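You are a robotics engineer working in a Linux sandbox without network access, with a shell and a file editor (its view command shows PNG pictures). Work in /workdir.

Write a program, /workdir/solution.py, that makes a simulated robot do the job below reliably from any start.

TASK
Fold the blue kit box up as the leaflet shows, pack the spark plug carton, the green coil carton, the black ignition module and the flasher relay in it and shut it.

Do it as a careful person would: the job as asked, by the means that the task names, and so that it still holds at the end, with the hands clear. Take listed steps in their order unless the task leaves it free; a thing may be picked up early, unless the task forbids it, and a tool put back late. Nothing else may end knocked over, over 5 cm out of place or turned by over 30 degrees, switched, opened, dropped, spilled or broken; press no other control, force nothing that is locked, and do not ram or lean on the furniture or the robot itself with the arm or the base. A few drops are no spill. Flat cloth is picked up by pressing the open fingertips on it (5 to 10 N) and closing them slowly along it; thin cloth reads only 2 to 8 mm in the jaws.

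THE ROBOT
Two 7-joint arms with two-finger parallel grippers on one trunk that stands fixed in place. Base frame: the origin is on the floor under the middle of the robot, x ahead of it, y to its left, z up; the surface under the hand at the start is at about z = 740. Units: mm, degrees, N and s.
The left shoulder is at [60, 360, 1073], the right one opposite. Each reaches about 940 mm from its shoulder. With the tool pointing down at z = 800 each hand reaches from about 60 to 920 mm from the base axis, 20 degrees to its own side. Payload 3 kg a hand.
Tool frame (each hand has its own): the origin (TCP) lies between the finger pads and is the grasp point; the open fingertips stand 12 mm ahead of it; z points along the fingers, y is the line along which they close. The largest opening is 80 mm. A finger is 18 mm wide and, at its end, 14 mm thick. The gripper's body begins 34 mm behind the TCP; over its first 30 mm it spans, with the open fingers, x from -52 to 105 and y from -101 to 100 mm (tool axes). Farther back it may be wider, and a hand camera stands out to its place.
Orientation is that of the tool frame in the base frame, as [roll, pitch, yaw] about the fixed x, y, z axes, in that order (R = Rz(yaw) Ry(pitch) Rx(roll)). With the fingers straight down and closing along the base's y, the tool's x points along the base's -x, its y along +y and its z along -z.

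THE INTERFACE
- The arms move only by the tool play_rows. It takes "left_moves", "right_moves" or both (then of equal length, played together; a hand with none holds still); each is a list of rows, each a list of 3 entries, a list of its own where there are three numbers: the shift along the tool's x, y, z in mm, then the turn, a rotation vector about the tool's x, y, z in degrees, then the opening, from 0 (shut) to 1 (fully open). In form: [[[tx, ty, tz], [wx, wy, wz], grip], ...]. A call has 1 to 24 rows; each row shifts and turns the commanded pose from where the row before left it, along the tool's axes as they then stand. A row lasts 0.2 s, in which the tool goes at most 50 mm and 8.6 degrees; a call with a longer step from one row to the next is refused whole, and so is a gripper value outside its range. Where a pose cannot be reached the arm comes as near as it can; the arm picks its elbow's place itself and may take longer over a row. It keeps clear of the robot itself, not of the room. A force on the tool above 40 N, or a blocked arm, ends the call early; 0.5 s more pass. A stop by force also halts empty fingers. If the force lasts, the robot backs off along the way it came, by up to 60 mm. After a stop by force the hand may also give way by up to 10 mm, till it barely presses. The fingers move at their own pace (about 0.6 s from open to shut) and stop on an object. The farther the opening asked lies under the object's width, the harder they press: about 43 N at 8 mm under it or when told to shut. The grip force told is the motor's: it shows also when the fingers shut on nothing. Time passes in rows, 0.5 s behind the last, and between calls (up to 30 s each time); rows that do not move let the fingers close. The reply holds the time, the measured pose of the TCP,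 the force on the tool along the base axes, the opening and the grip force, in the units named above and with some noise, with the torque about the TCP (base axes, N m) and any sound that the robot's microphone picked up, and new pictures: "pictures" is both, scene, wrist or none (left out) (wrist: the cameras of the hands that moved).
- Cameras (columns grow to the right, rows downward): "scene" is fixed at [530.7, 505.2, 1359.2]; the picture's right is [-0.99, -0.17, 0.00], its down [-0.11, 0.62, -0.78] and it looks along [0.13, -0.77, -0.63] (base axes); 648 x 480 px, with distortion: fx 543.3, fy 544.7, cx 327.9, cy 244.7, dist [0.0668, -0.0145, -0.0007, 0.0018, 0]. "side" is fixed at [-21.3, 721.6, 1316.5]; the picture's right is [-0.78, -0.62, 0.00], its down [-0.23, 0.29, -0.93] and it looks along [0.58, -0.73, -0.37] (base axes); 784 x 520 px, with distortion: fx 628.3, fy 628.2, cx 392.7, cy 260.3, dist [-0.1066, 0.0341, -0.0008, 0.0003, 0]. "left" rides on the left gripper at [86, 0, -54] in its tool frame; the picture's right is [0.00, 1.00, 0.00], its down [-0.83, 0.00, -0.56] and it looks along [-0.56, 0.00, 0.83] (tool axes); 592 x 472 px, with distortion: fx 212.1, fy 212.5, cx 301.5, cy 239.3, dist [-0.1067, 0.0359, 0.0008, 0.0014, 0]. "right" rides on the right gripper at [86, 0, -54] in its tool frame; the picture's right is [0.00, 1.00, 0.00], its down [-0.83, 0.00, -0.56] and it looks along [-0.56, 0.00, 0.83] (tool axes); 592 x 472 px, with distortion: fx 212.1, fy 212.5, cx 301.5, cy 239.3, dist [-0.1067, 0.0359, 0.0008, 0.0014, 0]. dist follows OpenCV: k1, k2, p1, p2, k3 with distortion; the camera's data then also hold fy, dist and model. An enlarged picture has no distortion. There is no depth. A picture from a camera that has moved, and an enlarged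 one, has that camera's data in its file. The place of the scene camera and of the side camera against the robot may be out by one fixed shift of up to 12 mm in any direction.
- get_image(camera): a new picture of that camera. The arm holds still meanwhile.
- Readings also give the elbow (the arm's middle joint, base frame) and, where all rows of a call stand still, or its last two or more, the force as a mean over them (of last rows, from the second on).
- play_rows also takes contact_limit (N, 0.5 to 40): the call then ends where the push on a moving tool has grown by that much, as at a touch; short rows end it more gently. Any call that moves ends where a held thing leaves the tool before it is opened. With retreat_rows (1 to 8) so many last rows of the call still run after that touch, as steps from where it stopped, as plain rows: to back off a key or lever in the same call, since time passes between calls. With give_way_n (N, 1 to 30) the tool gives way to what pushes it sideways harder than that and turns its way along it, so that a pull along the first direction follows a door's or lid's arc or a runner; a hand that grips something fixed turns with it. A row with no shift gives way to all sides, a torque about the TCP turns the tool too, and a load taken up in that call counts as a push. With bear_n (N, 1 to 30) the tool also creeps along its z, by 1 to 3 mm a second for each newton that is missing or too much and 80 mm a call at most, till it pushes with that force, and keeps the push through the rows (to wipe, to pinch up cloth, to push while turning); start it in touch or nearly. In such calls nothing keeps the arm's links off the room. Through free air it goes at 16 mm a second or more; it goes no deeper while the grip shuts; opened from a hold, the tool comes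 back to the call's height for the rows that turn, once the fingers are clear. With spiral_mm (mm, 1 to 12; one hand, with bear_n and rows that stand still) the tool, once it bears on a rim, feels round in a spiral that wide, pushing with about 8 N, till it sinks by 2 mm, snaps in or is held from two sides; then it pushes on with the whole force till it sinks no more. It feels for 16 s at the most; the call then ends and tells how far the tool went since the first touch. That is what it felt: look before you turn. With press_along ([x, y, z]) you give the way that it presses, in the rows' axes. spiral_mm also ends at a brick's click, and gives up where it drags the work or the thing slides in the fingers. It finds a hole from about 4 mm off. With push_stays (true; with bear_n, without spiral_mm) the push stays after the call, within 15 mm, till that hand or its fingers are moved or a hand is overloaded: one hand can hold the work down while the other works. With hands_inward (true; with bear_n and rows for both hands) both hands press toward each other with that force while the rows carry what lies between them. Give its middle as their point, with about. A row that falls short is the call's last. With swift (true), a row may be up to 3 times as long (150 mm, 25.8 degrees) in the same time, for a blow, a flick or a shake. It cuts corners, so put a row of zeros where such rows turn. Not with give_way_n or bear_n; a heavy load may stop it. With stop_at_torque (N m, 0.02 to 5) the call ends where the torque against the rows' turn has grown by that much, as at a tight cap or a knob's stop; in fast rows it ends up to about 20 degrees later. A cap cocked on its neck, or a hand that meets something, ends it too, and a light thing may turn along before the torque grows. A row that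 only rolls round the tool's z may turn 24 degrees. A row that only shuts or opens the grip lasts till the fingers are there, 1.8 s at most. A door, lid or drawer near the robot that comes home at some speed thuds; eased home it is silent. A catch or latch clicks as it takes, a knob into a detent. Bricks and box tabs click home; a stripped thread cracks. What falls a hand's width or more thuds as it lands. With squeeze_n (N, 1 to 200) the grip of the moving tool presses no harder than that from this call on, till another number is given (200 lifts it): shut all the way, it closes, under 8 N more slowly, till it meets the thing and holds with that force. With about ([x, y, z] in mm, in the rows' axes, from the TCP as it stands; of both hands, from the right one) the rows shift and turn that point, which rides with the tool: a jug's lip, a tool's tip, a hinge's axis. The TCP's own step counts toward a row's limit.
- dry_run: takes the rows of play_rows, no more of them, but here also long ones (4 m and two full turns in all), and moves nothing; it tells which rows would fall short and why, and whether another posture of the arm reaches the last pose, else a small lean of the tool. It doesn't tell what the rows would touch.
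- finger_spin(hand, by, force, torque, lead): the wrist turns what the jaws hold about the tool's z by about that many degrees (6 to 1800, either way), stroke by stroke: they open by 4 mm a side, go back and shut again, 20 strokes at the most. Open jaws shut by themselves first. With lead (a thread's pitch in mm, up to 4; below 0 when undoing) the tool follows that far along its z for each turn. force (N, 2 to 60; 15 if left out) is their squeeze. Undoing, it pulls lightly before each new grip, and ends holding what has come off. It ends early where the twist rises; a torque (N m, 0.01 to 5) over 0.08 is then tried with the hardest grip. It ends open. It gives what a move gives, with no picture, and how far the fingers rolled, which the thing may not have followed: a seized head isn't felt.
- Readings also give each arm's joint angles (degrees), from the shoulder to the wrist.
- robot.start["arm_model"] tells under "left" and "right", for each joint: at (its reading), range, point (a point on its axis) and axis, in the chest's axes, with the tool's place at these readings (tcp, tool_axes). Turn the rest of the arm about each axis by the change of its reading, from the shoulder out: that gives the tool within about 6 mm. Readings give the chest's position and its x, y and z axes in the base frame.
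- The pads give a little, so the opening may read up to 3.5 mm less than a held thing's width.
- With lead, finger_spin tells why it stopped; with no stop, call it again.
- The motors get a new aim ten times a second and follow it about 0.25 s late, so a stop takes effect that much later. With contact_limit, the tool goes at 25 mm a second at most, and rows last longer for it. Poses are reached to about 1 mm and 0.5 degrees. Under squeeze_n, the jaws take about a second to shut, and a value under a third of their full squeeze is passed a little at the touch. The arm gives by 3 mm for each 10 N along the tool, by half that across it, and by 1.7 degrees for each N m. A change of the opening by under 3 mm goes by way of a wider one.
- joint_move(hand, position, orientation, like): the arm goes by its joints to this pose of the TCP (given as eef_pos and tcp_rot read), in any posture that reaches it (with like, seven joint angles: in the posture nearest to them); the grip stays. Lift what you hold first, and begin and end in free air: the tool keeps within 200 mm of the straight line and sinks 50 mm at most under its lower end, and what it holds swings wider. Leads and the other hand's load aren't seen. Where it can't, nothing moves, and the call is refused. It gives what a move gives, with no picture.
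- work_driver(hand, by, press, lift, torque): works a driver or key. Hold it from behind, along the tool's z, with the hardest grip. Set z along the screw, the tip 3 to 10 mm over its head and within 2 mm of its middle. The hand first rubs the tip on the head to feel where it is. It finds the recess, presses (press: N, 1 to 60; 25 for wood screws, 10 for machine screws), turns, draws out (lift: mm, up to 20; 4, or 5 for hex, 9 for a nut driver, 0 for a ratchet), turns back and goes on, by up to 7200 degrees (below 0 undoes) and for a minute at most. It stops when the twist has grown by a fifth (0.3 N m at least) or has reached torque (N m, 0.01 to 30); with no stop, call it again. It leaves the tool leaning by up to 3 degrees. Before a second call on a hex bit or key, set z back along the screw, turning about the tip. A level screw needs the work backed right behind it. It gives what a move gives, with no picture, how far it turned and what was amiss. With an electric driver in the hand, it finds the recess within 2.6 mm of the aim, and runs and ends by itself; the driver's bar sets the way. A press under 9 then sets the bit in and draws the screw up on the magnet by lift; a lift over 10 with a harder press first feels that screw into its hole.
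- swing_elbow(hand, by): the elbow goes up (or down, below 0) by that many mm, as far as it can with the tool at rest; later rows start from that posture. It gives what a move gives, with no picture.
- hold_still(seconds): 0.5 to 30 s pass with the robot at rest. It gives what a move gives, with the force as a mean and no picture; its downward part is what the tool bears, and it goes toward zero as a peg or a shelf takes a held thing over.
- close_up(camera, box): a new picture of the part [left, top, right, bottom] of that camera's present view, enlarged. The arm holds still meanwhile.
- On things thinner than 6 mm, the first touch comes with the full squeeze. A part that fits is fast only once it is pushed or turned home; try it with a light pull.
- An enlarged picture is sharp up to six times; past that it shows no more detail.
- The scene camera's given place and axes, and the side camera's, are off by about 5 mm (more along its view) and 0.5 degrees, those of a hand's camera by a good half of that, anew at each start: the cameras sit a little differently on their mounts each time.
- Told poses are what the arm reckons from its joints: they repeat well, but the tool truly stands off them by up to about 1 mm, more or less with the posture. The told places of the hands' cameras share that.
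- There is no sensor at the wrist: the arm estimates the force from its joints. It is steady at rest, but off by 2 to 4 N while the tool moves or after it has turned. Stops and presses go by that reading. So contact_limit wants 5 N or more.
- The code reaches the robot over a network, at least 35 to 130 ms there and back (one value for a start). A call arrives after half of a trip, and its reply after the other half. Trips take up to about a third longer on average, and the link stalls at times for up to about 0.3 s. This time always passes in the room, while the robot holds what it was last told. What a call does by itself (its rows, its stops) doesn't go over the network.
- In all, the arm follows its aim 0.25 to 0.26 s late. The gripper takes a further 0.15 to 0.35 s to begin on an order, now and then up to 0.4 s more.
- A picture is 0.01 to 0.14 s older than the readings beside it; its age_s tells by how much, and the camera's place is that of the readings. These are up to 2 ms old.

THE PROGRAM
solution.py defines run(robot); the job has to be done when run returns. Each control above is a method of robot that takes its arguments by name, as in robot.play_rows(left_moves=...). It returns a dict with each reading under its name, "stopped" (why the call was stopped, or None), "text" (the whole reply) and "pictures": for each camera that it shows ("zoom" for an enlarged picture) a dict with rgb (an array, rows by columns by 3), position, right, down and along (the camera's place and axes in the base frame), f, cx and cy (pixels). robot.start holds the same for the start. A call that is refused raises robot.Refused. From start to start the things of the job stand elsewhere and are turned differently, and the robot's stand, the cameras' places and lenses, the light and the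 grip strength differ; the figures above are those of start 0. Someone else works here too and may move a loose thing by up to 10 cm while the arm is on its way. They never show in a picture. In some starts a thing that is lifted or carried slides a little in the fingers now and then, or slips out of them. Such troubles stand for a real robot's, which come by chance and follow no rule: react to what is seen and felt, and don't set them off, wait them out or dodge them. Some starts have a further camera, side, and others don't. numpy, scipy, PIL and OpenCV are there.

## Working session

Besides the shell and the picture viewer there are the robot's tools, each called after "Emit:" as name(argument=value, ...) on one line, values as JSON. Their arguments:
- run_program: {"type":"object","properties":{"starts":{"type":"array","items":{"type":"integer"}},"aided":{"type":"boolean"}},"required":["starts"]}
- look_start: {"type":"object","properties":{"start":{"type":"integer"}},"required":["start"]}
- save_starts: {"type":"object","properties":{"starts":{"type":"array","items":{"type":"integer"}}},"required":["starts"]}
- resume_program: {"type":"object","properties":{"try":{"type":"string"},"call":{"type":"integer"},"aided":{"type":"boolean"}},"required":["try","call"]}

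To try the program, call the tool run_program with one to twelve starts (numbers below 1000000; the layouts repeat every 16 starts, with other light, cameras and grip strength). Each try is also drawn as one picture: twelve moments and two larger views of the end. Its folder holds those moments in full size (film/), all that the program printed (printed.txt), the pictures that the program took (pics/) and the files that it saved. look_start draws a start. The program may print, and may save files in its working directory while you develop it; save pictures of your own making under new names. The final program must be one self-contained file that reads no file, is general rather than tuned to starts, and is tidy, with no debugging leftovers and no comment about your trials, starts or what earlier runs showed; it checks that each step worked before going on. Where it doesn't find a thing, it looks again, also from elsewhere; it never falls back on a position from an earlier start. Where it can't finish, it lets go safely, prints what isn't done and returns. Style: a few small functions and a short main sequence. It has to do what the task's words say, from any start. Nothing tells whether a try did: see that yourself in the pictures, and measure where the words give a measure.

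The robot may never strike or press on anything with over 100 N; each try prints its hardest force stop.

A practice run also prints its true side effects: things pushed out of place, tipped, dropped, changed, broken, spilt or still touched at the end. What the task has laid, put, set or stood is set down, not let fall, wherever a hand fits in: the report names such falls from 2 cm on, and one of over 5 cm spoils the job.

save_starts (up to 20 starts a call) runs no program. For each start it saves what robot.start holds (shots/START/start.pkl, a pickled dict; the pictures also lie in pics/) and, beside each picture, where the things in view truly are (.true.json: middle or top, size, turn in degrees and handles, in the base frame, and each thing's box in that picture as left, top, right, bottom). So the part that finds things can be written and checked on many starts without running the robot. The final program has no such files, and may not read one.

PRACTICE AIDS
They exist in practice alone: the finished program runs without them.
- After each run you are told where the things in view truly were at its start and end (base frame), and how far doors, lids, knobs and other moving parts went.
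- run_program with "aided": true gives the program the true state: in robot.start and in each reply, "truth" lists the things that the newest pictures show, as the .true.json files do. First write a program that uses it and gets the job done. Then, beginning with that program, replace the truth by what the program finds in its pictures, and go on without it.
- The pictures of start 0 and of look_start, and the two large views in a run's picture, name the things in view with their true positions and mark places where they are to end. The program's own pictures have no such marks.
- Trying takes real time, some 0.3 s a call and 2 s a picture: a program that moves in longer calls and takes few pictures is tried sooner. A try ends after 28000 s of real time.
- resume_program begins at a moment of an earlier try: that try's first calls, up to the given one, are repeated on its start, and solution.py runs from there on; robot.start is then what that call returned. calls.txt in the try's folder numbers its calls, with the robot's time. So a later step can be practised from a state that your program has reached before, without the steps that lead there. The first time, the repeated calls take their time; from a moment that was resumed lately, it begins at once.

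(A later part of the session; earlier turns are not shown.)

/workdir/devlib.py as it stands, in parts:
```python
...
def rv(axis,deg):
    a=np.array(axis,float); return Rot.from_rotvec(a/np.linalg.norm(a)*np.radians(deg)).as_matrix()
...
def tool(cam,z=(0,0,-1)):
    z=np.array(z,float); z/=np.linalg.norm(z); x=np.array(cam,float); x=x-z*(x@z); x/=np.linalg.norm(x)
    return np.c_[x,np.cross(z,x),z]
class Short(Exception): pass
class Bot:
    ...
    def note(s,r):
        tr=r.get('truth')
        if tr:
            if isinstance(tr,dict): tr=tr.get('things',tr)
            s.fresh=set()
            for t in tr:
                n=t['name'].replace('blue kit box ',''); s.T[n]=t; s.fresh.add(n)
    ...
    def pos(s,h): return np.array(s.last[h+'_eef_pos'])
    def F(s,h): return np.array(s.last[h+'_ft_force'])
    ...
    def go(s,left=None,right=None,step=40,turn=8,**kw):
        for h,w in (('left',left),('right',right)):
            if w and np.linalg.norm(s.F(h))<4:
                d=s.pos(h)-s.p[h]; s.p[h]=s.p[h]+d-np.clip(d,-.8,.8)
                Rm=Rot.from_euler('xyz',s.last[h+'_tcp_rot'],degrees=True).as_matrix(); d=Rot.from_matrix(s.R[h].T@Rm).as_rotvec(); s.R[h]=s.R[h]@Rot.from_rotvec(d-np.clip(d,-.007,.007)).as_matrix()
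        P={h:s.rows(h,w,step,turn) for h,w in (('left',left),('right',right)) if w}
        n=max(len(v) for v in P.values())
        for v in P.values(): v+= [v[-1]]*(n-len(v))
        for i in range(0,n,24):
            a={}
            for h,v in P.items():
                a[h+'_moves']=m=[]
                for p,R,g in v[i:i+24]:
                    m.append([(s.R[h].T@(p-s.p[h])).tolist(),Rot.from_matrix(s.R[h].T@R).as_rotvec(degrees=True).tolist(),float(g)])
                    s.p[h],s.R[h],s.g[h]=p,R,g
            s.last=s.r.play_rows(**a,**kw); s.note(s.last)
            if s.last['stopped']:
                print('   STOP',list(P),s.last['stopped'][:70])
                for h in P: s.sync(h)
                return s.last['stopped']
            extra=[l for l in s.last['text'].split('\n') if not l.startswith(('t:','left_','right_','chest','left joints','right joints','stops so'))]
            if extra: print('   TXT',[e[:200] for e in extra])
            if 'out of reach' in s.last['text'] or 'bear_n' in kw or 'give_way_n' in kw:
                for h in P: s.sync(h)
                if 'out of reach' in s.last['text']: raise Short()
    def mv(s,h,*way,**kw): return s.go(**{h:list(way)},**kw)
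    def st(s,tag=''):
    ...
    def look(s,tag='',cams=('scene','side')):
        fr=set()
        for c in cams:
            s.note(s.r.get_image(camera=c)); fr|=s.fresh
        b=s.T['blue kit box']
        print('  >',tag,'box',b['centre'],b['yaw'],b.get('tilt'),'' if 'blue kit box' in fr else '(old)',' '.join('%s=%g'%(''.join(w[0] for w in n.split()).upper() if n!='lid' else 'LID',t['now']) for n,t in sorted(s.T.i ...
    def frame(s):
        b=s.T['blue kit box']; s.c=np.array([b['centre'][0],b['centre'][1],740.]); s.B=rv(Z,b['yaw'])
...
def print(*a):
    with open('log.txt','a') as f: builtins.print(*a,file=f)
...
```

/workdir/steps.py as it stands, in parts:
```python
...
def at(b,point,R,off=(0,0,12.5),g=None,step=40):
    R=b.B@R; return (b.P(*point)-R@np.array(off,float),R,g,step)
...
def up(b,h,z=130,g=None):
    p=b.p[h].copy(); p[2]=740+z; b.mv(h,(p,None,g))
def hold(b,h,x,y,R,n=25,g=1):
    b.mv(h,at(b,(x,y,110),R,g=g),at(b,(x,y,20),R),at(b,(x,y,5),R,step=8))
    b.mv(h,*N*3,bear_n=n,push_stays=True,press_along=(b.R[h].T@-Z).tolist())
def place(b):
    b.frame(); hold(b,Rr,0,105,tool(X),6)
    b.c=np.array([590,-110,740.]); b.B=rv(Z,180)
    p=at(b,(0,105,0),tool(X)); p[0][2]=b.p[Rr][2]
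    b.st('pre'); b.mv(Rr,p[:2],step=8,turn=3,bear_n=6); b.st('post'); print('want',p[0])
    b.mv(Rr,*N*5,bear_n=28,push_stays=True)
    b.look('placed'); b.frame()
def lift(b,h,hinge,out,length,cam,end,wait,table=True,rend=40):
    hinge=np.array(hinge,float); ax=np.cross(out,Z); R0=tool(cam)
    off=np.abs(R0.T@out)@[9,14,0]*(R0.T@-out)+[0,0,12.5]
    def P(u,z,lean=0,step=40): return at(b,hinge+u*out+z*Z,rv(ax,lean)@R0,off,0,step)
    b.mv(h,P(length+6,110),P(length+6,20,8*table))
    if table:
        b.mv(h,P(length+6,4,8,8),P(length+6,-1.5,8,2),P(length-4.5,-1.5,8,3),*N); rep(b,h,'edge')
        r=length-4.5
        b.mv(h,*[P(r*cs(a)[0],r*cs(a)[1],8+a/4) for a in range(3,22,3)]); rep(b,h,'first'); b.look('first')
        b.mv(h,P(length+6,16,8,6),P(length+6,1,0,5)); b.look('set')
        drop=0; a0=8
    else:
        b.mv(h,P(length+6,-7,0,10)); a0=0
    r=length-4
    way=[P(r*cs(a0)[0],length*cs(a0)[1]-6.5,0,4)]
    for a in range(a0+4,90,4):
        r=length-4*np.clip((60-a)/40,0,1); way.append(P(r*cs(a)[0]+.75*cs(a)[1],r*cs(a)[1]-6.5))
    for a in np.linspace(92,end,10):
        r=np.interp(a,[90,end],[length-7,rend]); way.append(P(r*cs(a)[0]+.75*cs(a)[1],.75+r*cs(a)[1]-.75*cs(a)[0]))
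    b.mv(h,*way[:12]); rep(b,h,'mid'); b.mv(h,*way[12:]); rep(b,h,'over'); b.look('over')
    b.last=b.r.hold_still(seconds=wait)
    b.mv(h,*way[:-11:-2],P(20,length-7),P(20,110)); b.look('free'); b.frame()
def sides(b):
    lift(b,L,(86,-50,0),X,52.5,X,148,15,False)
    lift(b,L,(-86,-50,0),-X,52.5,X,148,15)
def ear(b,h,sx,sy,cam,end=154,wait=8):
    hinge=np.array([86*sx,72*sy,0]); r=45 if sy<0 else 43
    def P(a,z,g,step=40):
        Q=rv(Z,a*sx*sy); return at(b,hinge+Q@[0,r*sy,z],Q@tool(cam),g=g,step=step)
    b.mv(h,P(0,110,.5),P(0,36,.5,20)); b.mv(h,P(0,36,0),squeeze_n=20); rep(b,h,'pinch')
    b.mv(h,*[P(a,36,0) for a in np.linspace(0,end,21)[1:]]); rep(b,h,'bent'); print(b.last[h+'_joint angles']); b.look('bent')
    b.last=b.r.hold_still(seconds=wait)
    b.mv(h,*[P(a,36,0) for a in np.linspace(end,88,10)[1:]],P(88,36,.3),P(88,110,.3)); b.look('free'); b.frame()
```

View /workdir/pics/a.png

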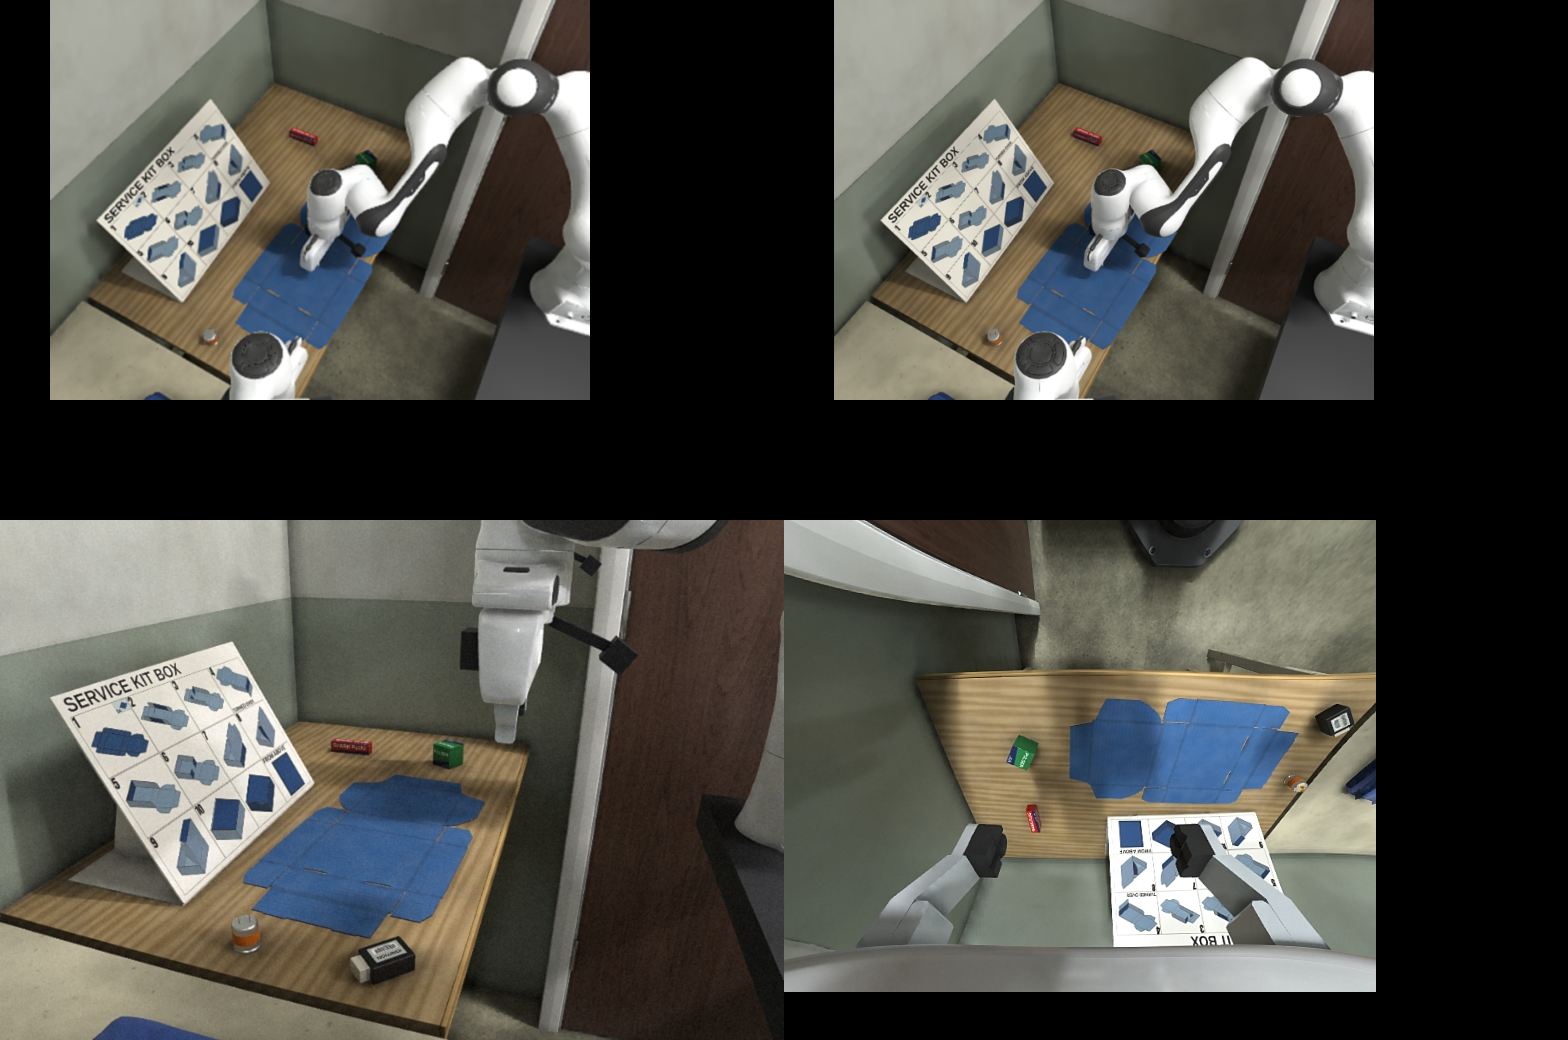

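```bash
cd /workdir
python3 - <<'E'
s=open('steps.py').read()
a=s.index('def place'); e=s.index('def lift')
s=s[:a]+'''def place(b,goal=(590,-110)):
    for k in range(4):
        b.frame(); d=np.r_[goal,740]-b.c; yaw=b.T['blue kit box']['yaw']; da=(180-yaw+180)%360-180
        if np.linalg.norm(d)<8 and abs(da)<3: break
        hold(b,Rr,0,60,tool(X),7,top=40)
        b.c=b.c+1.25*d; b.B=rv(Z,yaw+1.25*da)
        p=at(b,(0,60,0),tool(X)); p[0][2]=b.p[Rr][2]
        b.mv(Rr,p[:2],step=8,turn=3,bear_n=7); up(b,Rr,40); b.look('placed')
'''+s[e:]
s=s.replace("def hold(b,h,x,y,R,n=25,g=1):\n    b.mv(h,at(b,(x,y,110),R,g=g)","def hold(b,h,x,y,R,n=25,g=1,top=80):\n    b.mv(h,at(b,(x,y,top),R,g=g)")
a=s.index('def sides'); e=s.index('def ear')
s=s[:a]+'''def sides(b):
    hold(b,Rr,-20,108,tool(X),28); b.look(); b.frame()
    lift(b,L,(86,-56,0),X,52.5,X,148,15,False)
    b.mv(L,at(b,(0,-200,70),tool(X))); up(b,Rr,80); hold(b,L,20,-108,tool(X),28); b.look(); b.frame()
    lift(b,Rr,(-86,56,0),-X,52.5,X,148,15)
'''+s[e:]
s=s.replace("P(length+6,110)","P(length+6,65)").replace("P(20,110)","P(20,65)")
open('steps.py','w').write(s)
E
cat > exp.py <<'E'
def main(b):
    b.mv(L,([500,150,850],)); place(b); sides(b)
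    up(b,L); hold(b,Rr,0,210,tool(X)); b.look(); b.frame()
    ear(b,L,1,-1,-Y); ear(b,L,-1,-1,-Y)
E
./mk
```

```text
(no output)
```

Emit:
run_program(starts=[8], aided=true)

```text
start 8: the program ran to its end; ended at 31 s after 27 calls; force stops 0; side effects: kit box is still touched; kit box lid is still touched; kit box right side is still touched; picture: runs/019_start8/film.png
truly, at the start (base frame, mm): blue kit box middle [692.0, -93.0, 741.0], turned 177.0 degrees; spark plug carton middle [876.0, -511.0, 752.0], turned -179.0 degrees; blue kit box inside top [692.0, -94.0, 742.0], turned 177.0 degrees; green coil carton middle [658.0, -501.0, 762.0], turned -29.0 degrees; black ignition module middle [590.0, 140.0, 751.0], turned 46.0 degrees; flasher relay middle [751.0, 150.0, 760.0], turned 35.0 degrees; blue kit box right front ear middle [586.0, 14.0, 741.0], turned to -0.0 degrees (shut 90.0, open 0.0); blue kit box right side middle [581.0, -87.0, 741.0], turned to -0.0 degrees (shut 90.0, open 0.0); blue kit box wall top middle [699.0, 36.0, 741.0], turned to -0.0 degrees (shut 90.0, open 0.0); blue kit box inner wall middle [700.0, 64.0, 741.0], turned to -0.0 degrees (shut 90.0, open 0.0); blue kit box front wall middle [697.0, 8.0, 741.0], turned to -0.0 degrees (shut 90.0, open 0.0); blue kit box right lid wing middle [580.0, -289.0, 741.0], turned to 0.0 degrees (shut 90.0, open 0.0); blue kit box right back ear middle [576.0, -187.0, 741.0], turned to 0.0 degrees (shut 90.0, open 0.0); blue kit box lid flap middle [678.0, -383.0, 741.0], turned to 0.0 degrees (shut 90.0, open 0.0); blue kit box lid middle [683.0, -290.0, 741.0], turned to 0.0 degrees (shut 90.0, open 0.0); blue kit box back wall middle [687.0, -193.0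, 741.0], turned to -0.0 degrees (shut 90.0, open 0.0)
truly, at the end (base frame, mm): blue kit box middle [598.0, -108.0, 741.0], turned 179.0 degrees; spark plug carton middle [876.0, -511.0, 752.0], turned -179.0 degrees; blue kit box inside top [597.0, -109.0, 742.0], turned 179.0 degrees; green coil carton middle [658.0, -501.0, 762.0], turned -29.0 degrees; black ignition module middle [590.0, 140.0, 751.0], turned 46.0 degrees; flasher relay middle [751.0, 150.0, 760.0], turned 35.0 degrees; blue kit box back wall middle [595.0, -208.0, 741.0], turned to 0.0 degrees (shut 90.0, open 0.0); blue kit box right front ear middle [498.0, -4.0, 761.0], turned to 0.0 degrees (shut 90.0, open 0.0); blue kit box right side middle [496.0, -105.0, 762.0], turned to 52.4 degrees (shut 90.0, open 0.0); blue kit box lid middle [593.0, -305.0, 741.0], turned to 0.0 degrees (shut 90.0, open 0.0); blue kit box left back ear middle [707.0, -210.0, 741.0], turned to 0.2 degrees (shut 90.0, open 0.0); blue kit box right back ear middle [494.0, -205.0, 761.0], turned to 0.2 degrees (shut 90.0, open 0.0); blue kit box left lid wing middle [695.0, -311.0, 741.0], turned to 0.3 degrees (shut 90.0, open 0.0); blue kit box left side middle [710.0, -110.0, 741.0], turned to 0.2 degrees (shut 90.0, open 0.0); blue kit box front wall middle [600.0, -7.0, 741.0], turned to -0.0 degrees (shut 90.0, open 0.0); blue kit box right lid wing middle [490.0, -307.0, 741.0], turned to 0.3 degrees (shut 90.0, open 0.0)
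truly, parts that move: blue kit box right front ear turns from 90 (shut) to 0 (open) degrees: -0 at the start, -0 to -0 on the way, 0 at the end; blue kit box right side turns from 90 (shut) to 0 (open) degrees: -0 at the start, -0 to 52.4 on the way, 52.4 at the end; blue kit box wall top turns from 90 (shut) to 0 (open) degrees: -0 at the start, -0 to -0 on the way, -0 at the end; blue kit box inner wall turns from 90 (shut) to 0 (open) degrees: -0 at the start, -0 to -0 on the way, 0 at the end; blue kit box front wall turns from 90 (shut) to 0 (open) degrees: -0 at the start, -0 to -0 on the way, -0 at the end; blue kit box right lid wing turns from 90 (shut) to 0 (open) degrees: 0 at the start, 0 to 0.3 on the way, 0.3 at the end; blue kit box right back ear turns from 90 (shut) to 0 (open) degrees: 0 at the start, 0 to 0.2 on the way, 0.2 at the end; blue kit box lid flap turns from 90 (shut) to 0 (open) degrees: 0 at the start, 0 to 0 on the way, 0 at the end
```

```bash
cd /workdir && ./lg
```

```text
/workdir/runs/019_start8
  > placed box [615.0, -103.0, 741.0] 178.0 0  
  > placed box [600.0, -108.0, 741.0] 179.0 0  
  > placed box [594.0, -108.0, 741.0] 179.0 0  
  >  box [594.0, -108.0, 741.0] 179.0 0  
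mid      l d [ 1.4 -0.5 -0.2] F [ 1.9 -0.6 -1.7] w 0.0 28.5 t 29.5
   TXT ['left hand out of reach, approached as far as the arm can: row 5 (row 5: the arm would meet the other arm; short by 4.0 mm and 0.0 degrees)']
SHORT
```

```bash
cd /workdir && python3 - <<'E'
s=open('steps.py').read()
a=s.index('def sides'); e=s.index('def ear')
s=s[:a]+'''def sides(b):
    b.mv(Rr,at(b,(100,120,70),tool(X),g=0))
    hold(b,L,0,-108,tool(X),28); b.look(); b.frame()
    lift(b,Rr,(86,50,0),X,52.5,X,148,15,False)
    lift(b,Rr,(-86,50,0),-X,52.5,X,148,15)
'''+s[e:]
s=s.replace("1.25*","1.45*")
open('steps.py','w').write(s)
E
cat > exp.py <<'E'
def main(b):
    b.mv(L,([500,150,850],)); place(b); sides(b)
    hold(b,Rr,0,210,tool(X)); up(b,L); b.look(); b.frame()
    ear(b,L,1,-1,-Y); ear(b,L,-1,-1,-Y)
E
./mk
```

```text
(no output)
```

Emit:
run_program(starts=[8], aided=true)

```text
start 8: the program ran to its end; ended at 50 s after 26 calls; force stops 0; side effects: kit box is still touched; kit box inner is still touched; picture: runs/020_start8/film.png
truly, at the start (base frame, mm): blue kit box middle [692.0, -93.0, 741.0], turned 177.0 degrees; spark plug carton middle [876.0, -511.0, 752.0], turned -179.0 degrees; blue kit box inside top [692.0, -94.0, 742.0], turned 177.0 degrees; green coil carton middle [658.0, -501.0, 762.0], turned -29.0 degrees; black ignition module middle [590.0, 140.0, 751.0], turned 46.0 degrees; flasher relay middle [751.0, 150.0, 760.0], turned 35.0 degrees; blue kit box right front ear middle [586.0, 14.0, 741.0], turned to -0.0 degrees (shut 90.0, open 0.0); blue kit box right side middle [581.0, -87.0, 741.0], turned to -0.0 degrees (shut 90.0, open 0.0); blue kit box wall top middle [699.0, 36.0, 741.0], turned to -0.0 degrees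 (shut 90.0, open 0.0); blue kit box inner wall middle [700.0, 64.0, 741.0], turned to -0.0 degrees (shut 90.0, open 0.0); blue kit box front wall middle [697.0, 8.0, 741.0], turned to -0.0 degrees (shut 90.0, open 0.0); blue kit box right lid wing middle [580.0, -289.0, 741.0], turned to 0.0 degrees (shut 90.0, open 0.0); blue kit box right back ear middle [576.0, -187.0, 741.0], turned to 0.0 degrees (shut 90.0, open 0.0); blue kit box lid flap middle [678.0, -383.0, 741.0], turned to 0.0 degrees (shut 90.0, open 0.0); blue kit box lid middle [683.0, -290.0, 741.0], turned to 0.0 degrees (shut 90.0, open 0.0); blue kit box back wall middle [687.0, -193.0, 741.0], turned to -0.0 degrees (shut 90.0, open 0.0)
truly, at the end (base frame, mm): blue kit box middle [598.0, -110.0, 741.0], turned 179.0 degrees; spark plug carton middle [876.0, -511.0, 752.0], turned -179.0 degrees; blue kit box inside top [598.0, -112.0, 742.0], turned 179.0 degrees; green coil carton middle [658.0, -501.0, 762.0], turned -29.0 degrees; black ignition module middle [590.0, 140.0, 751.0], turned 46.0 degrees; flasher relay middle [751.0, 150.0, 760.0], turned 35.0 degrees; blue kit box front wall middle [599.0, -10.0, 741.0], turned to -0.0 degrees (shut 90.0, open 0.0); blue kit box wall top middle [600.0, 19.0, 741.0], turned to -0.3 degrees (shut 90.0, open 0.0); blue kit box inner wall middle [600.0, 47.0, 741.0], turned to 0.4 degrees (shut 90.0, open 0.0); blue kit box right side middle [510.0, -109.0, 767.0], turned to 86.0 degrees (shut 90.0, open 0.0); blue kit box right back ear middle [508.0, -209.0, 767.0], turned to -0.4 degrees (shut 90.0, open 0.0); blue kit box right front ear middle [511.0, -8.0, 767.0], turned to -0.5 degrees (shut 90.0, open 0.0); blue kit box left front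 ear middle [711.0, -11.0, 741.0], turned to 0.6 degrees (shut 90.0, open 0.0); blue kit box back wall middle [596.0, -211.0, 741.0], turned to 0.0 degrees (shut 90.0, open 0.0); blue kit box left side middle [710.0, -112.0, 741.0], turned to 0.2 degrees (shut 90.0, open 0.0); blue kit box right lid wing middle [492.0, -310.0, 741.0], turned to 0.2 degrees (shut 90.0, open 0.0)
truly, parts that move: blue kit box right front ear turns from 90 (shut) to 0 (open) degrees: -0 at the start, -13.2 to -0 on the way, -0.5 at the end; blue kit box right side turns from 90 (shut) to 0 (open) degrees: -0 at the start, -0 to 144.2 on the way, 86 at the end; blue kit box wall top turns from 90 (shut) to 0 (open) degrees: -0 at the start, -0.3 to -0 on the way, -0.3 at the end; blue kit box inner wall turns from 90 (shut) to 0 (open) degrees: -0 at the start, -0 to 0.4 on the way, 0.4 at the end; blue kit box front wall turns from 90 (shut) to 0 (open) degrees: -0 at the start, -0 to 0.1 on the way, -0 at the end; blue kit box right lid wing turns from 90 (shut) to 0 (open) degrees: 0 at the start, 0 to 0.2 on the way, 0.2 at the end; blue kit box right back ear turns from 90 (shut) to 0 (open) degrees: 0 at the start, -13.2 to 0.1 on the way, -0.4 at the end; blue kit box lid flap turns from 90 (shut) to 0 (open) degrees: 0 at the start, 0 to 0 on the way, 0 at the end
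```

```bash
cd /workdir && ./lg
```

```text
/workdir/runs/020_start8
  > placed box [600.0, -106.0, 741.0] 178.0 0  
  > placed box [594.0, -109.0, 741.0] 179.0 0  
  >  box [595.0, -109.0, 741.0] 179.0 0  
mid      r d [1.6 0.7 0. ] F [ 2.1  1.4 -0.1] w 0.0 25.4 t 27.4
over     r d [-0.8  0.5  3. ] F [ 0.3 -0.1  7.3] w 0.0 25.7 t 32.2
  > over box [598.0, -110.0, 741.0] 179.0 0  LFE=0.6 RBE=-8.9 RFE=-8.9 RS=143.1
   TXT ['right hand out of reach, approached as far as the arm can: row 7 (row 7: the arm would meet the other arm; short by 18.0 mm and 0.0 degrees)']
SHORT
```

```bash
cd /workdir && python3 - <<'E'
s=open('steps.py').read()
s=s.replace("table=True,rend=40):","table=True,rend=40,away=0*Y):")
s=s.replace("def P(u,z,lean=0,step=40): return at(b,hinge+u*out+z*Z,","def P(u,z,lean=0,step=40): return at(b,hinge+u*out+z*Z+away*(z>60),")
s=s.replace("148,15,False)","148,15,False,away=40*Y)").replace("X,148,15)","X,148,15,away=40*Y)")
open('steps.py','w').write(s)
s=open('devlib.py').read()
s=s.replace("print('  >',tag,","print('  > t=%.1f'%s.last['t'],tag,")
open('devlib.py','w').write(s)
E
./mk
```

```text
(no output)
```

Emit:
run_program(starts=[8], aided=true)

```text
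start 8: the program ran to its end; ended at 138 s after 68 calls; force stops 3, the hardest at 40 N; side effects: kit box lid is still touched; picture: runs/021_start8/film.png
truly, at the start (base frame, mm): blue kit box middle [692.0, -93.0, 741.0], turned 177.0 degrees; spark plug carton middle [876.0, -511.0, 752.0], turned -179.0 degrees; blue kit box inside top [692.0, -94.0, 742.0], turned 177.0 degrees; green coil carton middle [658.0, -501.0, 762.0], turned -29.0 degrees; black ignition module middle [590.0, 140.0, 751.0], turned 46.0 degrees; flasher relay middle [751.0, 150.0, 760.0], turned 35.0 degrees; blue kit box right front ear middle [586.0, 14.0, 741.0], turned to -0.0 degrees (shut 90.0, open 0.0); blue kit box right side middle [581.0, -87.0, 741.0], turned to -0.0 degrees (shut 90.0, open 0.0); blue kit box wall top middle [699.0, 36.0, 741.0], turned to -0.0 degrees (shut 90.0, open 0.0); blue kit box inner wall middle [700.0, 64.0, 741.0], turned to -0.0 degrees (shut 90.0, open 0.0); blue kit box front wall middle [697.0, 8.0, 741.0], turned to -0.0 degrees (shut 90.0, open 0.0); blue kit box right lid wing middle [580.0, -289.0, 741.0], turned to 0.0 degrees (shut 90.0, open 0.0); blue kit box right back ear middle [576.0, -187.0, 741.0], turned to 0.0 degrees (shut 90.0, open 0.0); blue kit box lid flap middle [678.0, -383.0, 741.0], turned to 0.0 degrees (shut 90.0, open 0.0); blue kit box lid middle [683.0, -290.0, 741.0], turned to 0.0 degrees (shut 90.0, open 0.0); blue kit box back wall middle [687.0, -193.0, 741.0], turned to -0.0 degrees (shut 90.0, open 0.0)
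truly, at the end (base frame, mm): blue kit box middle [606.0, -104.0, 741.0], turned 180.0 degrees; spark plug carton middle [876.0, -511.0, 752.0], turned -179.0 degrees; blue kit box inside top [606.0, -105.0, 742.0], turned 180.0 degrees; green coil carton middle [658.0, -501.0, 762.0], turned -29.0 degrees; black ignition module middle [590.0, 140.0, 751.0], turned 46.0 degrees; flasher relay middle [751.0, 150.0, 760.0], turned 35.0 degrees; blue kit box lid middle [606.0, -302.0, 741.0], turned to 0.3 degrees (shut 90.0, open 0.0); blue kit box lid flap middle [606.0, -394.0, 741.0], turned to 0.1 degrees (shut 90.0, open 0.0); blue kit box right lid wing middle [503.0, -305.0, 741.0], turned to 0.3 degrees (shut 90.0, open 0.0); blue kit box left lid wing middle [709.0, -305.0, 741.0], turned to 0.2 degrees (shut 90.0, open 0.0); blue kit box back wall middle [606.0, -205.0, 741.0], turned to -0.5 degrees (shut 90.0, open 0.0); blue kit box front wall middle [606.0, -3.0, 741.0], turned to 0.5 degrees (shut 90.0, open 0.0); blue kit box right front ear middle [548.0, -30.0, 769.0], turned to 87.3 degrees (shut 90.0, open 0.0); blue kit box wall top middle [606.0, 25.0, 741.0], turned to -0.1 degrees (shut 90.0, open 0.0); blue kit box right back ear middle [518.0, -204.0, 767.0], turned to -0.4 degrees (shut 90.0, open 0.0); blue kit box left front ear middle [718.0, -3.0, 741.0], turned to 0.5 degrees (shut 90.0, open 0.0)
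truly, parts that move: blue kit box right front ear turns from 90 (shut) to 0 (open) degrees: -0 at the start, -13.5 to 153.6 on the way, 87.3 at the end; blue kit box right side turns from 90 (shut) to 0 (open) degrees: -0 at the start, -0 to 144.3 on the way, 86.4 at the end; blue kit box wall top turns from 90 (shut) to 0 (open) degrees: -0 at the start, -0.4 to -0 on the way, -0.1 at the end; blue kit box inner wall turns from 90 (shut) to 0 (open) degrees: -0 at the start, -0 to 0.4 on the way, 0 at the end; blue kit box front wall turns from 90 (shut) to 0 (open) degrees: -0 at the start, -0 to 0.6 on the way, 0.5 at the end; blue kit box right lid wing turns from 90 (shut) to 0 (open) degrees: 0 at the start, 0 to 0.3 on the way, 0.3 at the end; blue kit box right back ear turns from 90 (shut) to 0 (open) degrees: 0 at the start, -13.4 to 0.2 on the way, -0.4 at the end; blue kit box lid flap turns from 90 (shut) to 0 (open) degrees: 0 at the start, 0 to 0.1 on the way, 0.1 at the end
```

```bash
cd /workdir && ./lg
```

```text
/workdir/runs/021_start8
  > t=11.1 placed box [602.0, -104.0, 741.0] 179.0 0  
  > t=16.1 placed box [594.0, -108.0, 741.0] 179.0 0  
  > t=20.8  box [594.0, -108.0, 741.0] 179.0 0  
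mid      r d [ 1.7  1.  -0.5] F [ 3.2  1.7 -1.2] w 0.0 27.9 t 26.8
over     r d [-0.6  0.4  3.1] F [1.7 1.9 8. ] w 0.0 28.3 t 31.5
  > t=31.5 over box [597.0, -109.0, 741.0] 179.0 0  RBE=-9.1 RFE=-9.1 RS=143.1
  > t=50.1 free box [597.0, -109.0, 741.0] 179.0 0  RS=86.1
   STOP ['right'] stopped in row 5 (right hand): the force on the tool passed its limit 
   STOP ['right'] stopped in row 4 (right hand): the force on the tool passed its limit 
edge     r d [0. 0. 0.] F [ 1.1  1.5 -0.8] w 0.0 0.0 t 52.8
   STOP ['right'] stopped in row 2 (right hand): the force on the tool passed its limit 
first    r d [0. 0. 0.] F [ 0.3  2.4 -0.7] w 0.0 0.1 t 53.7
  > t=53.7 first box [606.0, -105.0, 741.0] -180.0 0  RS=85.8
  > t=60.9 set box [607.0, -105.0, 741.0] -179.0 0  RS=85.8
mid      r d [ 1.2  1.9 -0.5] F [-0.8  0.2 -0.3] w 0.0 0.1 t 65.1
over     r d [0.9 0.2 0.2] F [0.3 0.1 1.7] w 0.0 0.0 t 69.4
  > t=69.4 over box [605.0, -104.0, 741.0] 180.0 0  RS=85.7
  > t=87.2 free box [605.0, -104.0, 741.0] 180.0 0  RS=85.7
  > t=92.5  box [606.0, -104.0, 741.0] 180.0 0  
pinch    l d [0.3 0.4 1.4] F [-1.5 -0.4 -0.7] w 15.0 0.0 t 98.5
bent     l d [-0.2  0.3 -0.2] F [-2.2  2.5 -0.1] w 1.5 22.0 t 103.1
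[2.8, 53.0, 43.7, 100.5, -48.0, 47.4, -174.0]
  > t=103.1 bent box [606.0, -104.0, 741.0] 180.0 0  BW=-1.4 FW=0.6 LID=1.1 RFE=153.6 RS=90.1
  > t=115.2 free box [606.0, -104.0, 741.0] 180.0 0  BW=-0.7 FW=0.6 RFE=87.3 RS=86.4
pinch    l d [ 0.9 -0.6 -1. ] F [-0.4 -0.1 -0.8] w 0.1 0.1 t 121.4
bent     l d [-0.4 -1.3  0.2] F [0.5 0.3 0.2] w 0.1 0.1 t 125.9
[41.8, 58.3, -9.7, 70.8, 11.1, 52.1, 94.2]
  > t=125.9 bent box [606.0, -104.0, 741.0] 180.0 0  FW=0.6 RFE=87.3
  > t=138.1 free box [606.0, -104.0, 741.0] 180.0 0  RFE=87.3
```

```bash
cd /workdir && python3 - <<'E'
s=open('devlib.py').read()
s=s.replace("class Short(",'''BOXES=[((-26,-104,-130),(26,104,-34)),((-53,-20,-88),(-26,20,-44)),((78,-18,-88),(112,18,-48)),((26,-8,-105),(80,8,-70)),((-14,-26,-34),(14,26,-6)),((-9,-14,-6),(9,14,12.5))]
def hand_pts(g):
    out=[]
    for k,(lo,hi) in enumerate(BOXES):
        G=np.stack(np.meshgrid(*[np.linspace(a,b,max(2,int((b-a)/10))) for a,b in zip(lo,hi)]),-1).reshape(-1,3)
        if k>3: G[:,1]+=np.sign(G[:,1])*40*g
        out.append(G)
    return np.concatenate(out)
def hand_gap(a,b):
    if np.linalg.norm(a[0]-b[0])>380: return 99
    Q=(hand_pts(a[2])@a[1].T+a[0]-b[0])@b[1]
    return min(np.linalg.norm(Q-np.clip(Q,np.array(lo)-Y*40*b[2]*(k>3),np.array(hi)+Y*40*b[2]*(k>3)),axis=1).min() for k,(lo,hi) in enumerate(BOXES))
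class Short(''')
s=s.replace("""        for i in range(0,n,24):
""","""        gp=[hand_gap(*[P[h][i] if h in P else (s.p[h],s.R[h],s.g[h]) for h in ('left','right')]) for i in range(n)]
        if min(gp)<12: print('   HANDS gap',min(gp),'row',np.argmin(gp),'of',n)
        if min(gp)<1: raise Short()
        for i in range(0,n,24):
""")
s=s.replace("    def mv(s,","""    def grip(s,h,g,**kw):
        s.last=s.r.play_rows(**{h+'_moves':[[[0,0,0],[0,0,0],g]]},**kw); s.g[h]=g
    def wait(s,t): s.last=s.r.hold_still(seconds=t)
    def mv(s,""")
open('devlib.py','w').write(s)
s=open('steps.py').read()
s=s.replace("away=40*Y","away=80*Y").replace("b.mv(h,P(0,36,0),squeeze_n=20)","b.grip(h,0,squeeze_n=20)")
open('steps.py','w').write(s)
E
cat > exp.py <<'E'
def main(b):
    b.look(); b.frame(); b.mv(Rr,(b.p[Rr]-40*Y,))
    lift(b,Rr,(-86,50,0),-X,52.5,X,148,15,away=80*Y)
    b.mv(Rr,(b.p[Rr]-80*Y,)); hold(b,Rr,0,210,tool(X)); up(b,L); b.look(); b.frame()
    ear(b,L,1,-1,-Y); ear(b,L,-1,-1,-Y)
E
./mk; sed -n 22,32p runs/021_start8/calls.txt
```

```text
22 31.5 s play_rows
23 31.6 s get_image
24 31.7 s get_image
25 47.2 s hold_still
26 50.1 s play_rows
27 50.1 s get_image
28 50.2 s get_image
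29 51.6 s play_rows
30 52.8 s play_rows
31 53.7 s play_rows
32 53.8 s get_image
```

Emit:
resume_program(try="021_start8", call=26, aided=true)

```text
start 8: the program ran to its end; ended at 140 s after 43 calls; force stops 0; side effects: kit box lid is still touched; picture: runs/022_start8/film.png
truly, at the start (base frame, mm): blue kit box middle [692.0, -93.0, 741.0], turned 177.0 degrees; spark plug carton middle [876.0, -511.0, 752.0], turned -179.0 degrees; blue kit box inside top [692.0, -94.0, 742.0], turned 177.0 degrees; green coil carton middle [658.0, -501.0, 762.0], turned -29.0 degrees; black ignition module middle [590.0, 140.0, 751.0], turned 46.0 degrees; flasher relay middle [751.0, 150.0, 760.0], turned 35.0 degrees; blue kit box right front ear middle [586.0, 14.0, 741.0], turned to -0.0 degrees (shut 90.0, open 0.0); blue kit box right side middle [581.0, -87.0, 741.0], turned to -0.0 degrees (shut 90.0, open 0.0); blue kit box wall top middle [699.0, 36.0, 741.0], turned to -0.0 degrees (shut 90.0, open 0.0); blue kit box inner wall middle [700.0, 64.0, 741.0], turned to -0.0 degrees (shut 90.0, open 0.0); blue kit box front wall middle [697.0, 8.0, 741.0], turned to -0.0 degrees (shut 90.0, open 0.0); blue kit box right lid wing middle [580.0, -289.0, 741.0], turned to 0.0 degrees (shut 90.0, open 0.0); blue kit box right back ear middle [576.0, -187.0, 741.0], turned to 0.0 degrees (shut 90.0, open 0.0); blue kit box lid flap middle [678.0, -383.0, 741.0], turned to 0.0 degrees (shut 90.0, open 0.0); blue kit box lid middle [683.0, -290.0, 741.0], turned to 0.0 degrees (shut 90.0, open 0.0); blue kit box back wall middle [687.0, -193.0, 741.0], turned to -0.0 degrees (shut 90.0, open 0.0)
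truly, at the end (base frame, mm): blue kit box middle [596.0, -109.0, 741.0], turned 179.0 degrees; spark plug carton middle [876.0, -511.0, 752.0], turned -179.0 degrees; blue kit box inside top [596.0, -111.0, 742.0], turned 179.0 degrees; green coil carton middle [658.0, -501.0, 762.0], turned -29.0 degrees; black ignition module middle [590.0, 140.0, 751.0], turned 46.0 degrees; flasher relay middle [751.0, 150.0, 760.0], turned 35.0 degrees; blue kit box lid middle [593.0, -307.0, 741.0], turned to 0.8 degrees (shut 90.0, open 0.0); blue kit box lid flap middle [592.0, -400.0, 741.0], turned to 0.1 degrees (shut 90.0, open 0.0); blue kit box left lid wing middle [696.0, -312.0, 741.0], turned to 0.2 degrees (shut 90.0, open 0.0); blue kit box right lid wing middle [491.0, -309.0, 741.0], turned to 0.4 degrees (shut 90.0, open 0.0); blue kit box back wall middle [595.0, -210.0, 741.0], turned to -1.1 degrees (shut 90.0, open 0.0); blue kit box front wall middle [597.0, -9.0, 741.0], turned to 0.7 degrees (shut 90.0, open 0.0); blue kit box right front ear middle [538.0, -35.0, 769.0], turned to 88.1 degrees (shut 90.0, open 0.0); blue kit box wall top middle [598.0, 20.0, 741.0], turned to -0.4 degrees (shut 90.0, open 0.0); blue kit box right back ear middle [507.0, -208.0, 767.0], turned to -0.4 degrees (shut 90.0, open 0.0); blue kit box left front ear middle [709.0, -9.0, 742.0], turned to 0.7 degrees (shut 90.0, open 0.0)
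truly, parts that move: blue kit box right front ear turns from 90 (shut) to 0 (open) degrees: -0 at the start, -13.5 to 154.6 on the way, 88.1 at the end; blue kit box right side turns from 90 (shut) to 0 (open) degrees: -0 at the start, -0 to 144.3 on the way, 86.4 at the end; blue kit box wall top turns from 90 (shut) to 0 (open) degrees: -0 at the start, -0.4 to -0 on the way, -0.4 at the end; blue kit box inner wall turns from 90 (shut) to 0 (open) degrees: -0 at the start, -0 to 0.5 on the way, 0.4 at the end; blue kit box front wall turns from 90 (shut) to 0 (open) degrees: -0 at the start, -0 to 0.8 on the way, 0.7 at the end; blue kit box right lid wing turns from 90 (shut) to 0 (open) degrees: 0 at the start, 0 to 0.4 on the way, 0.4 at the end; blue kit box right back ear turns from 90 (shut) to 0 (open) degrees: 0 at the start, -13.4 to 0.2 on the way, -0.4 at the end; blue kit box lid flap turns from 90 (shut) to 0 (open) degrees: 0 at the start, 0 to 0.1 on the way, 0.1 at the end
```

```bash
cd /workdir && ./lg
```

```text
/workdir/runs/022_start8
  > t=50.1  box [597.0, -109.0, 741.0] 179.0 0  RS=86.1
edge     r d [-2.8  2.4  1.7] F [-8.9  3.   1.2] w 0.0 28.0 t 57.1
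first    r d [0.3 1.2 0.7] F [-0.7 -0.2  0.2] w 0.0 27.7 t 59.2
  > t=59.2 first box [595.0, -110.0, 741.0] 179.0 0  RS=86.1
  > t=61.5 set box [595.0, -110.0, 741.0] 179.0 0  RS=86.1
mid      r d [ 0.2  0.5 -0.6] F [-0.7  0.7 -0.4] w 0.0 27.9 t 65.0
   HANDS gap 9.749847071299051 row 18 of 19
over     r d [ 0.4 -0.5 -0.5] F [1.2 1.  1. ] w 0.0 28.2 t 69.3
  > t=69.3 over box [595.0, -110.0, 741.0] 179.0 0  LS=0.9 RS=86
   HANDS gap 9.749847071299051 row 0 of 9
  > t=87.3 free box [596.0, -110.0, 741.0] 179.0 0  LS=0.9 RS=86
  > t=93.8  box [596.0, -110.0, 741.0] 179.0 0  
pinch    l d [ 0.8 -0.5 -0.7] F [-2.8 -0.2  0.5] w 1.5 21.9 t 100.9
bent     l d [1.1 0.4 0.2] F [-3.1  2.7  0.7] w 1.5 22.0 t 105.5
[2.9, 52.7, 44.2, 101.8, -48.8, 47.0, -174.1]
  > t=105.5 bent box [596.0, -109.0, 742.0] 179.0 1  BW=-2.6 FW=0.7 LID=1.9 RFE=154.6 RS=89.8
  > t=117.5 free box [596.0, -109.0, 741.0] 179.0 0  BW=-1.3 FW=0.8 LID=1 RFE=88.1 RS=86.4
pinch    l d [ 0.9 -0.4  0. ] F [-0.3 -0.4  0.7] w 0.0 27.8 t 123.5
bent     l d [ 0.7 -1.2 -1.2] F [-0.7 -0.5  0.6] w 0.0 28.1 t 128.0
[42.6, 57.6, -9.4, 72.3, 10.5, 51.5, 93.9]
  > t=128.0 bent box [596.0, -109.0, 741.0] 179.0 0  BW=-1.1 FW=0.8 LFE=0.7 LS=0.9 LID=0.8 RFE=88.1
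  > t=140.0 free box [596.0, -109.0, 741.0] 179.0 0  BW=-1.1 FW=0.7 LFE=0.7 LID=0.8 RFE=88.1
```

```bash
cd /workdir && cat > exp.py <<'E'
def main(b):
    h=Rr; b.look(); b.frame(); b.mv(Rr,(b.p[Rr]-40*Y,))
    hinge=np.array((-86,50,0.)); out=-X; length=52.5; ax=np.cross(out,Z); R0=tool(X); away=80*Y
    off=np.abs(R0.T@out)@[9,14,0]*(R0.T@-out)+[0,0,12.5]
    def P(u,z,lean=0,step=40): return at(b,hinge+u*out+z*Z+away*(z>60),rv(ax,lean)@R0,off,0,step)
    def say(tag):
        b.note(b.r.get_image(camera='right')); R=Rot.from_euler('xyz',b.last[h+'_tcp_rot'],degrees=True).as_matrix()
        print(tag,np.round(b.B.T@(b.pos(h)+R@off-b.c)-hinge,2).tolist(),b.B.T@b.F(h),b.last[h+'_tcp_rot'],b.T['left side']['now'],b.T['blue kit box']['centre'],b.pos(L),b.F(L))
    b.mv(h,P(length+6,65),P(length+6,20,8),P(length+6,4,8,8),P(length+6,-1.5,8,2)); say('down')
    for u in (2,0,-2,-4.5): b.mv(h,P(length+u,-1.5,8,3),*N); say('in %g'%u)
    for z in (-.5,.5,1.5,2.5,3.5,5,7,10,14): b.mv(h,P(length-4.5-z*z/100,z,8,3),*N); say('up %g'%z)
E
./mk
```

```text
(no output)
```

Emit:
resume_program(try="021_start8", call=26, aided=true)

```text
start 8: the program ran to its end; ended at 68 s after 31 calls; force stops 0; side effects: kit box is still touched; kit box inner is still touched; kit box left side is still touched; picture: runs/023_start8/film.png
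truly, at the start (base frame, mm): blue kit box middle [692.0, -93.0, 741.0], turned 177.0 degrees; spark plug carton middle [876.0, -511.0, 752.0], turned -179.0 degrees; blue kit box inside top [692.0, -94.0, 742.0], turned 177.0 degrees; green coil carton middle [658.0, -501.0, 762.0], turned -29.0 degrees; black ignition module middle [590.0, 140.0, 751.0], turned 46.0 degrees; flasher relay middle [751.0, 150.0, 760.0], turned 35.0 degrees; blue kit box right front ear middle [586.0, 14.0, 741.0], turned to -0.0 degrees (shut 90.0, open 0.0); blue kit box right side middle [581.0, -87.0, 741.0], turned to -0.0 degrees (shut 90.0, open 0.0); blue kit box wall top middle [699.0, 36.0, 741.0], turned to -0.0 degrees (shut 90.0, open 0.0); blue kit box inner wall middle [700.0, 64.0, 741.0], turned to -0.0 degrees (shut 90.0, open 0.0); blue kit box front wall middle [697.0, 8.0, 741.0], turned to -0.0 degrees (shut 90.0, open 0.0); blue kit box right lid wing middle [580.0, -289.0, 741.0], turned to 0.0 degrees (shut 90.0, open 0.0); blue kit box right back ear middle [576.0, -187.0, 741.0], turned to 0.0 degrees (shut 90.0, open 0.0); blue kit box lid flap middle [678.0, -383.0, 741.0], turned to 0.0 degrees (shut 90.0, open 0.0); blue kit box lid middle [683.0, -290.0, 741.0], turned to 0.0 degrees (shut 90.0, open 0.0); blue kit box back wall middle [687.0, -193.0, 741.0], turned to -0.0 degrees (shut 90.0, open 0.0)
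truly, at the end (base frame, mm): blue kit box middle [595.0, -110.0, 741.0], turned 179.0 degrees; spark plug carton middle [876.0, -511.0, 752.0], turned -179.0 degrees; blue kit box inside top [595.0, -111.0, 742.0], turned 179.0 degrees; green coil carton middle [658.0, -501.0, 762.0], turned -29.0 degrees; black ignition module middle [590.0, 140.0, 751.0], turned 46.0 degrees; flasher relay middle [751.0, 150.0, 760.0], turned 35.0 degrees; blue kit box front wall middle [597.0, -9.0, 741.0], turned to -0.0 degrees (shut 90.0, open 0.0); blue kit box wall top middle [598.0, 20.0, 741.0], turned to -0.3 degrees (shut 90.0, open 0.0); blue kit box inner wall middle [598.0, 47.0, 741.0], turned to 0.4 degrees (shut 90.0, open 0.0); blue kit box left back ear middle [704.0, -212.0, 747.0], turned to 0.2 degrees (shut 90.0, open 0.0); blue kit box left side middle [707.0, -112.0, 747.0], turned to 14.0 degrees (shut 90.0, open 0.0); blue kit box right front ear middle [509.0, -6.0, 767.0], turned to -0.4 degrees (shut 90.0, open 0.0); blue kit box left front ear middle [708.0, -10.0, 747.0], turned to 0.2 degrees (shut 90.0, open 0.0); blue kit box right side middle [508.0, -108.0, 767.0], turned to 86.1 degrees (shut 90.0, open 0.0); blue kit box back wall middle [594.0, -210.0, 741.0], turned to -0.0 degrees (shut 90.0, open 0.0); blue kit box left lid wing middle [694.0, -313.0, 741.0], turned to 0.2 degrees (shut 90.0, open 0.0)
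truly, parts that move: blue kit box right front ear turns from 90 (shut) to 0 (open) degrees: -0 at the start, -0.4 to -0 on the way, -0.4 at the end; blue kit box right side turns from 90 (shut) to 0 (open) degrees: -0 at the start, -0 to 86.1 on the way, 86.1 at the end; blue kit box wall top turns from 90 (shut) to 0 (open) degrees: -0 at the start, -0.3 to -0 on the way, -0.3 at the end; blue kit box inner wall turns from 90 (shut) to 0 (open) degrees: -0 at the start, -0 to 0.4 on the way, 0.4 at the end; blue kit box front wall turns from 90 (shut) to 0 (open) degrees: -0 at the start, -0 to -0 on the way, -0 at the end; blue kit box right lid wing turns from 90 (shut) to 0 (open) degrees: 0 at the start, 0 to 0.2 on the way, 0.2 at the end; blue kit box right back ear turns from 90 (shut) to 0 (open) degrees: 0 at the start, -0.4 to 0 on the way, -0.4 at the end; blue kit box lid flap turns from 90 (shut) to 0 (open) degrees: 0 at the start, 0 to 0 on the way, 0 at the end
```

```bash
cd /workdir && ./lg
```

```text
/workdir/runs/023_start8
  > t=50.1  box [597.0, -109.0, 741.0] 179.0 0  RS=86.1
down [-58.86, 0.65, 0.06] [-0.3  0.8  2.6] [179.8, 8.1, 178.5] 0.2 [597.0, -109.0, 741.0] [598.3  -2.  754.2] [-5.1  3.3 28.1]
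in 2 [-55.68, 0.64, 0.04] [-3.5  0.9  5. ] [179.9, 8.2, 178.6] 0.2 [597.0, -109.0, 741.0] [598.3  -2.  754.2] [-5.   3.5 28. ]
in 0 [-54.49, 0.86, -0.06] [-3.7  1.5  5.1] [179.9, 8.2, 178.6] 0.2 [597.0, -109.0, 741.0] [598.3  -2.  754.2] [-4.9  3.3 27.8]
in -2 [-52.19, 0.78, 0.14] [-4.3  0.9  4. ] [179.8, 8.2, 178.6] 0.2 [597.0, -109.0, 741.0] [598.3  -2.  754.2] [-5.1  3.3 28. ]
in -4.5 [-51.32, 1.4, 0.03] [-7.7  1.7  2.4] [180.0, 8.3, 179.1] 0.2 [596.0, -109.0, 741.0] [598.3  -2.1 754.2] [-5.2  3.5 28. ]
up -0.5 [-51.02, 1.73, 0.03] [-6.9  1.8  0.9] [-179.9, 8.3, 179.1] 0.2 [596.0, -109.0, 741.0] [598.2  -2.2 754.2] [-5.2  3.7 28.2]
up 0.5 [-50.83, 1.93, 0.73] [-8.   1.7  0.4] [-179.9, 8.3, 179.1] 1.0 [596.0, -110.0, 741.0] [598.2  -2.3 754.2] [-5.3  3.6 28.3]
up 1.5 [-50.7, 2.02, 1.04] [-6.7  1.5 -0.5] [-179.9, 8.2, 179.0] 1.2 [596.0, -110.0, 741.0] [598.2  -2.3 754.2] [-5.2  3.5 28.2]
up 2.5 [-50.61, 2.12, 2.24] [-5.8  1.   0.3] [-179.9, 8.2, 179.0] 2.6 [596.0, -110.0, 741.0] [598.2  -2.3 754.2] [-5.1  3.6 28.1]
up 3.5 [-50.6, 2.02, 3.44] [-6.3  1.8  0.6] [-179.9, 8.2, 179.0] 3.9 [596.0, -110.0, 741.0] [598.2  -2.3 754.2] [-5.2  3.4 28.1]
up 5 [-50.51, 2.22, 4.74] [-7.   2.4  0.2] [-179.9, 8.2, 179.0] 5.2 [596.0, -110.0, 741.0] [598.2  -2.3 754.2] [-5.2  3.4 28.2]
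up 7 [-50.41, 2.35, 5.94] [-7.8  2.9 -0.2] [-179.8, 8.2, 179.0] 6.8 [595.0, -110.0, 741.0] [598.2  -2.3 754.2] [-5.2  3.5 28.1]
up 10 [-49.61, 2.46, 9.44] [-8.6  2.9  0.2] [-179.8, 8.2, 179.0] 10.5 [595.0, -110.0, 741.0] [598.1  -2.3 754.2] [-5.3  3.5 28.3]
up 14 [-48.7, 1.65, 13.24] [-7.7  1.7 -1.6] [-179.9, 8.2, 179.0] 14.0 [595.0, -110.0, 741.0] [598.1  -2.3 754.2] [-5.3  3.3 28.3]
```

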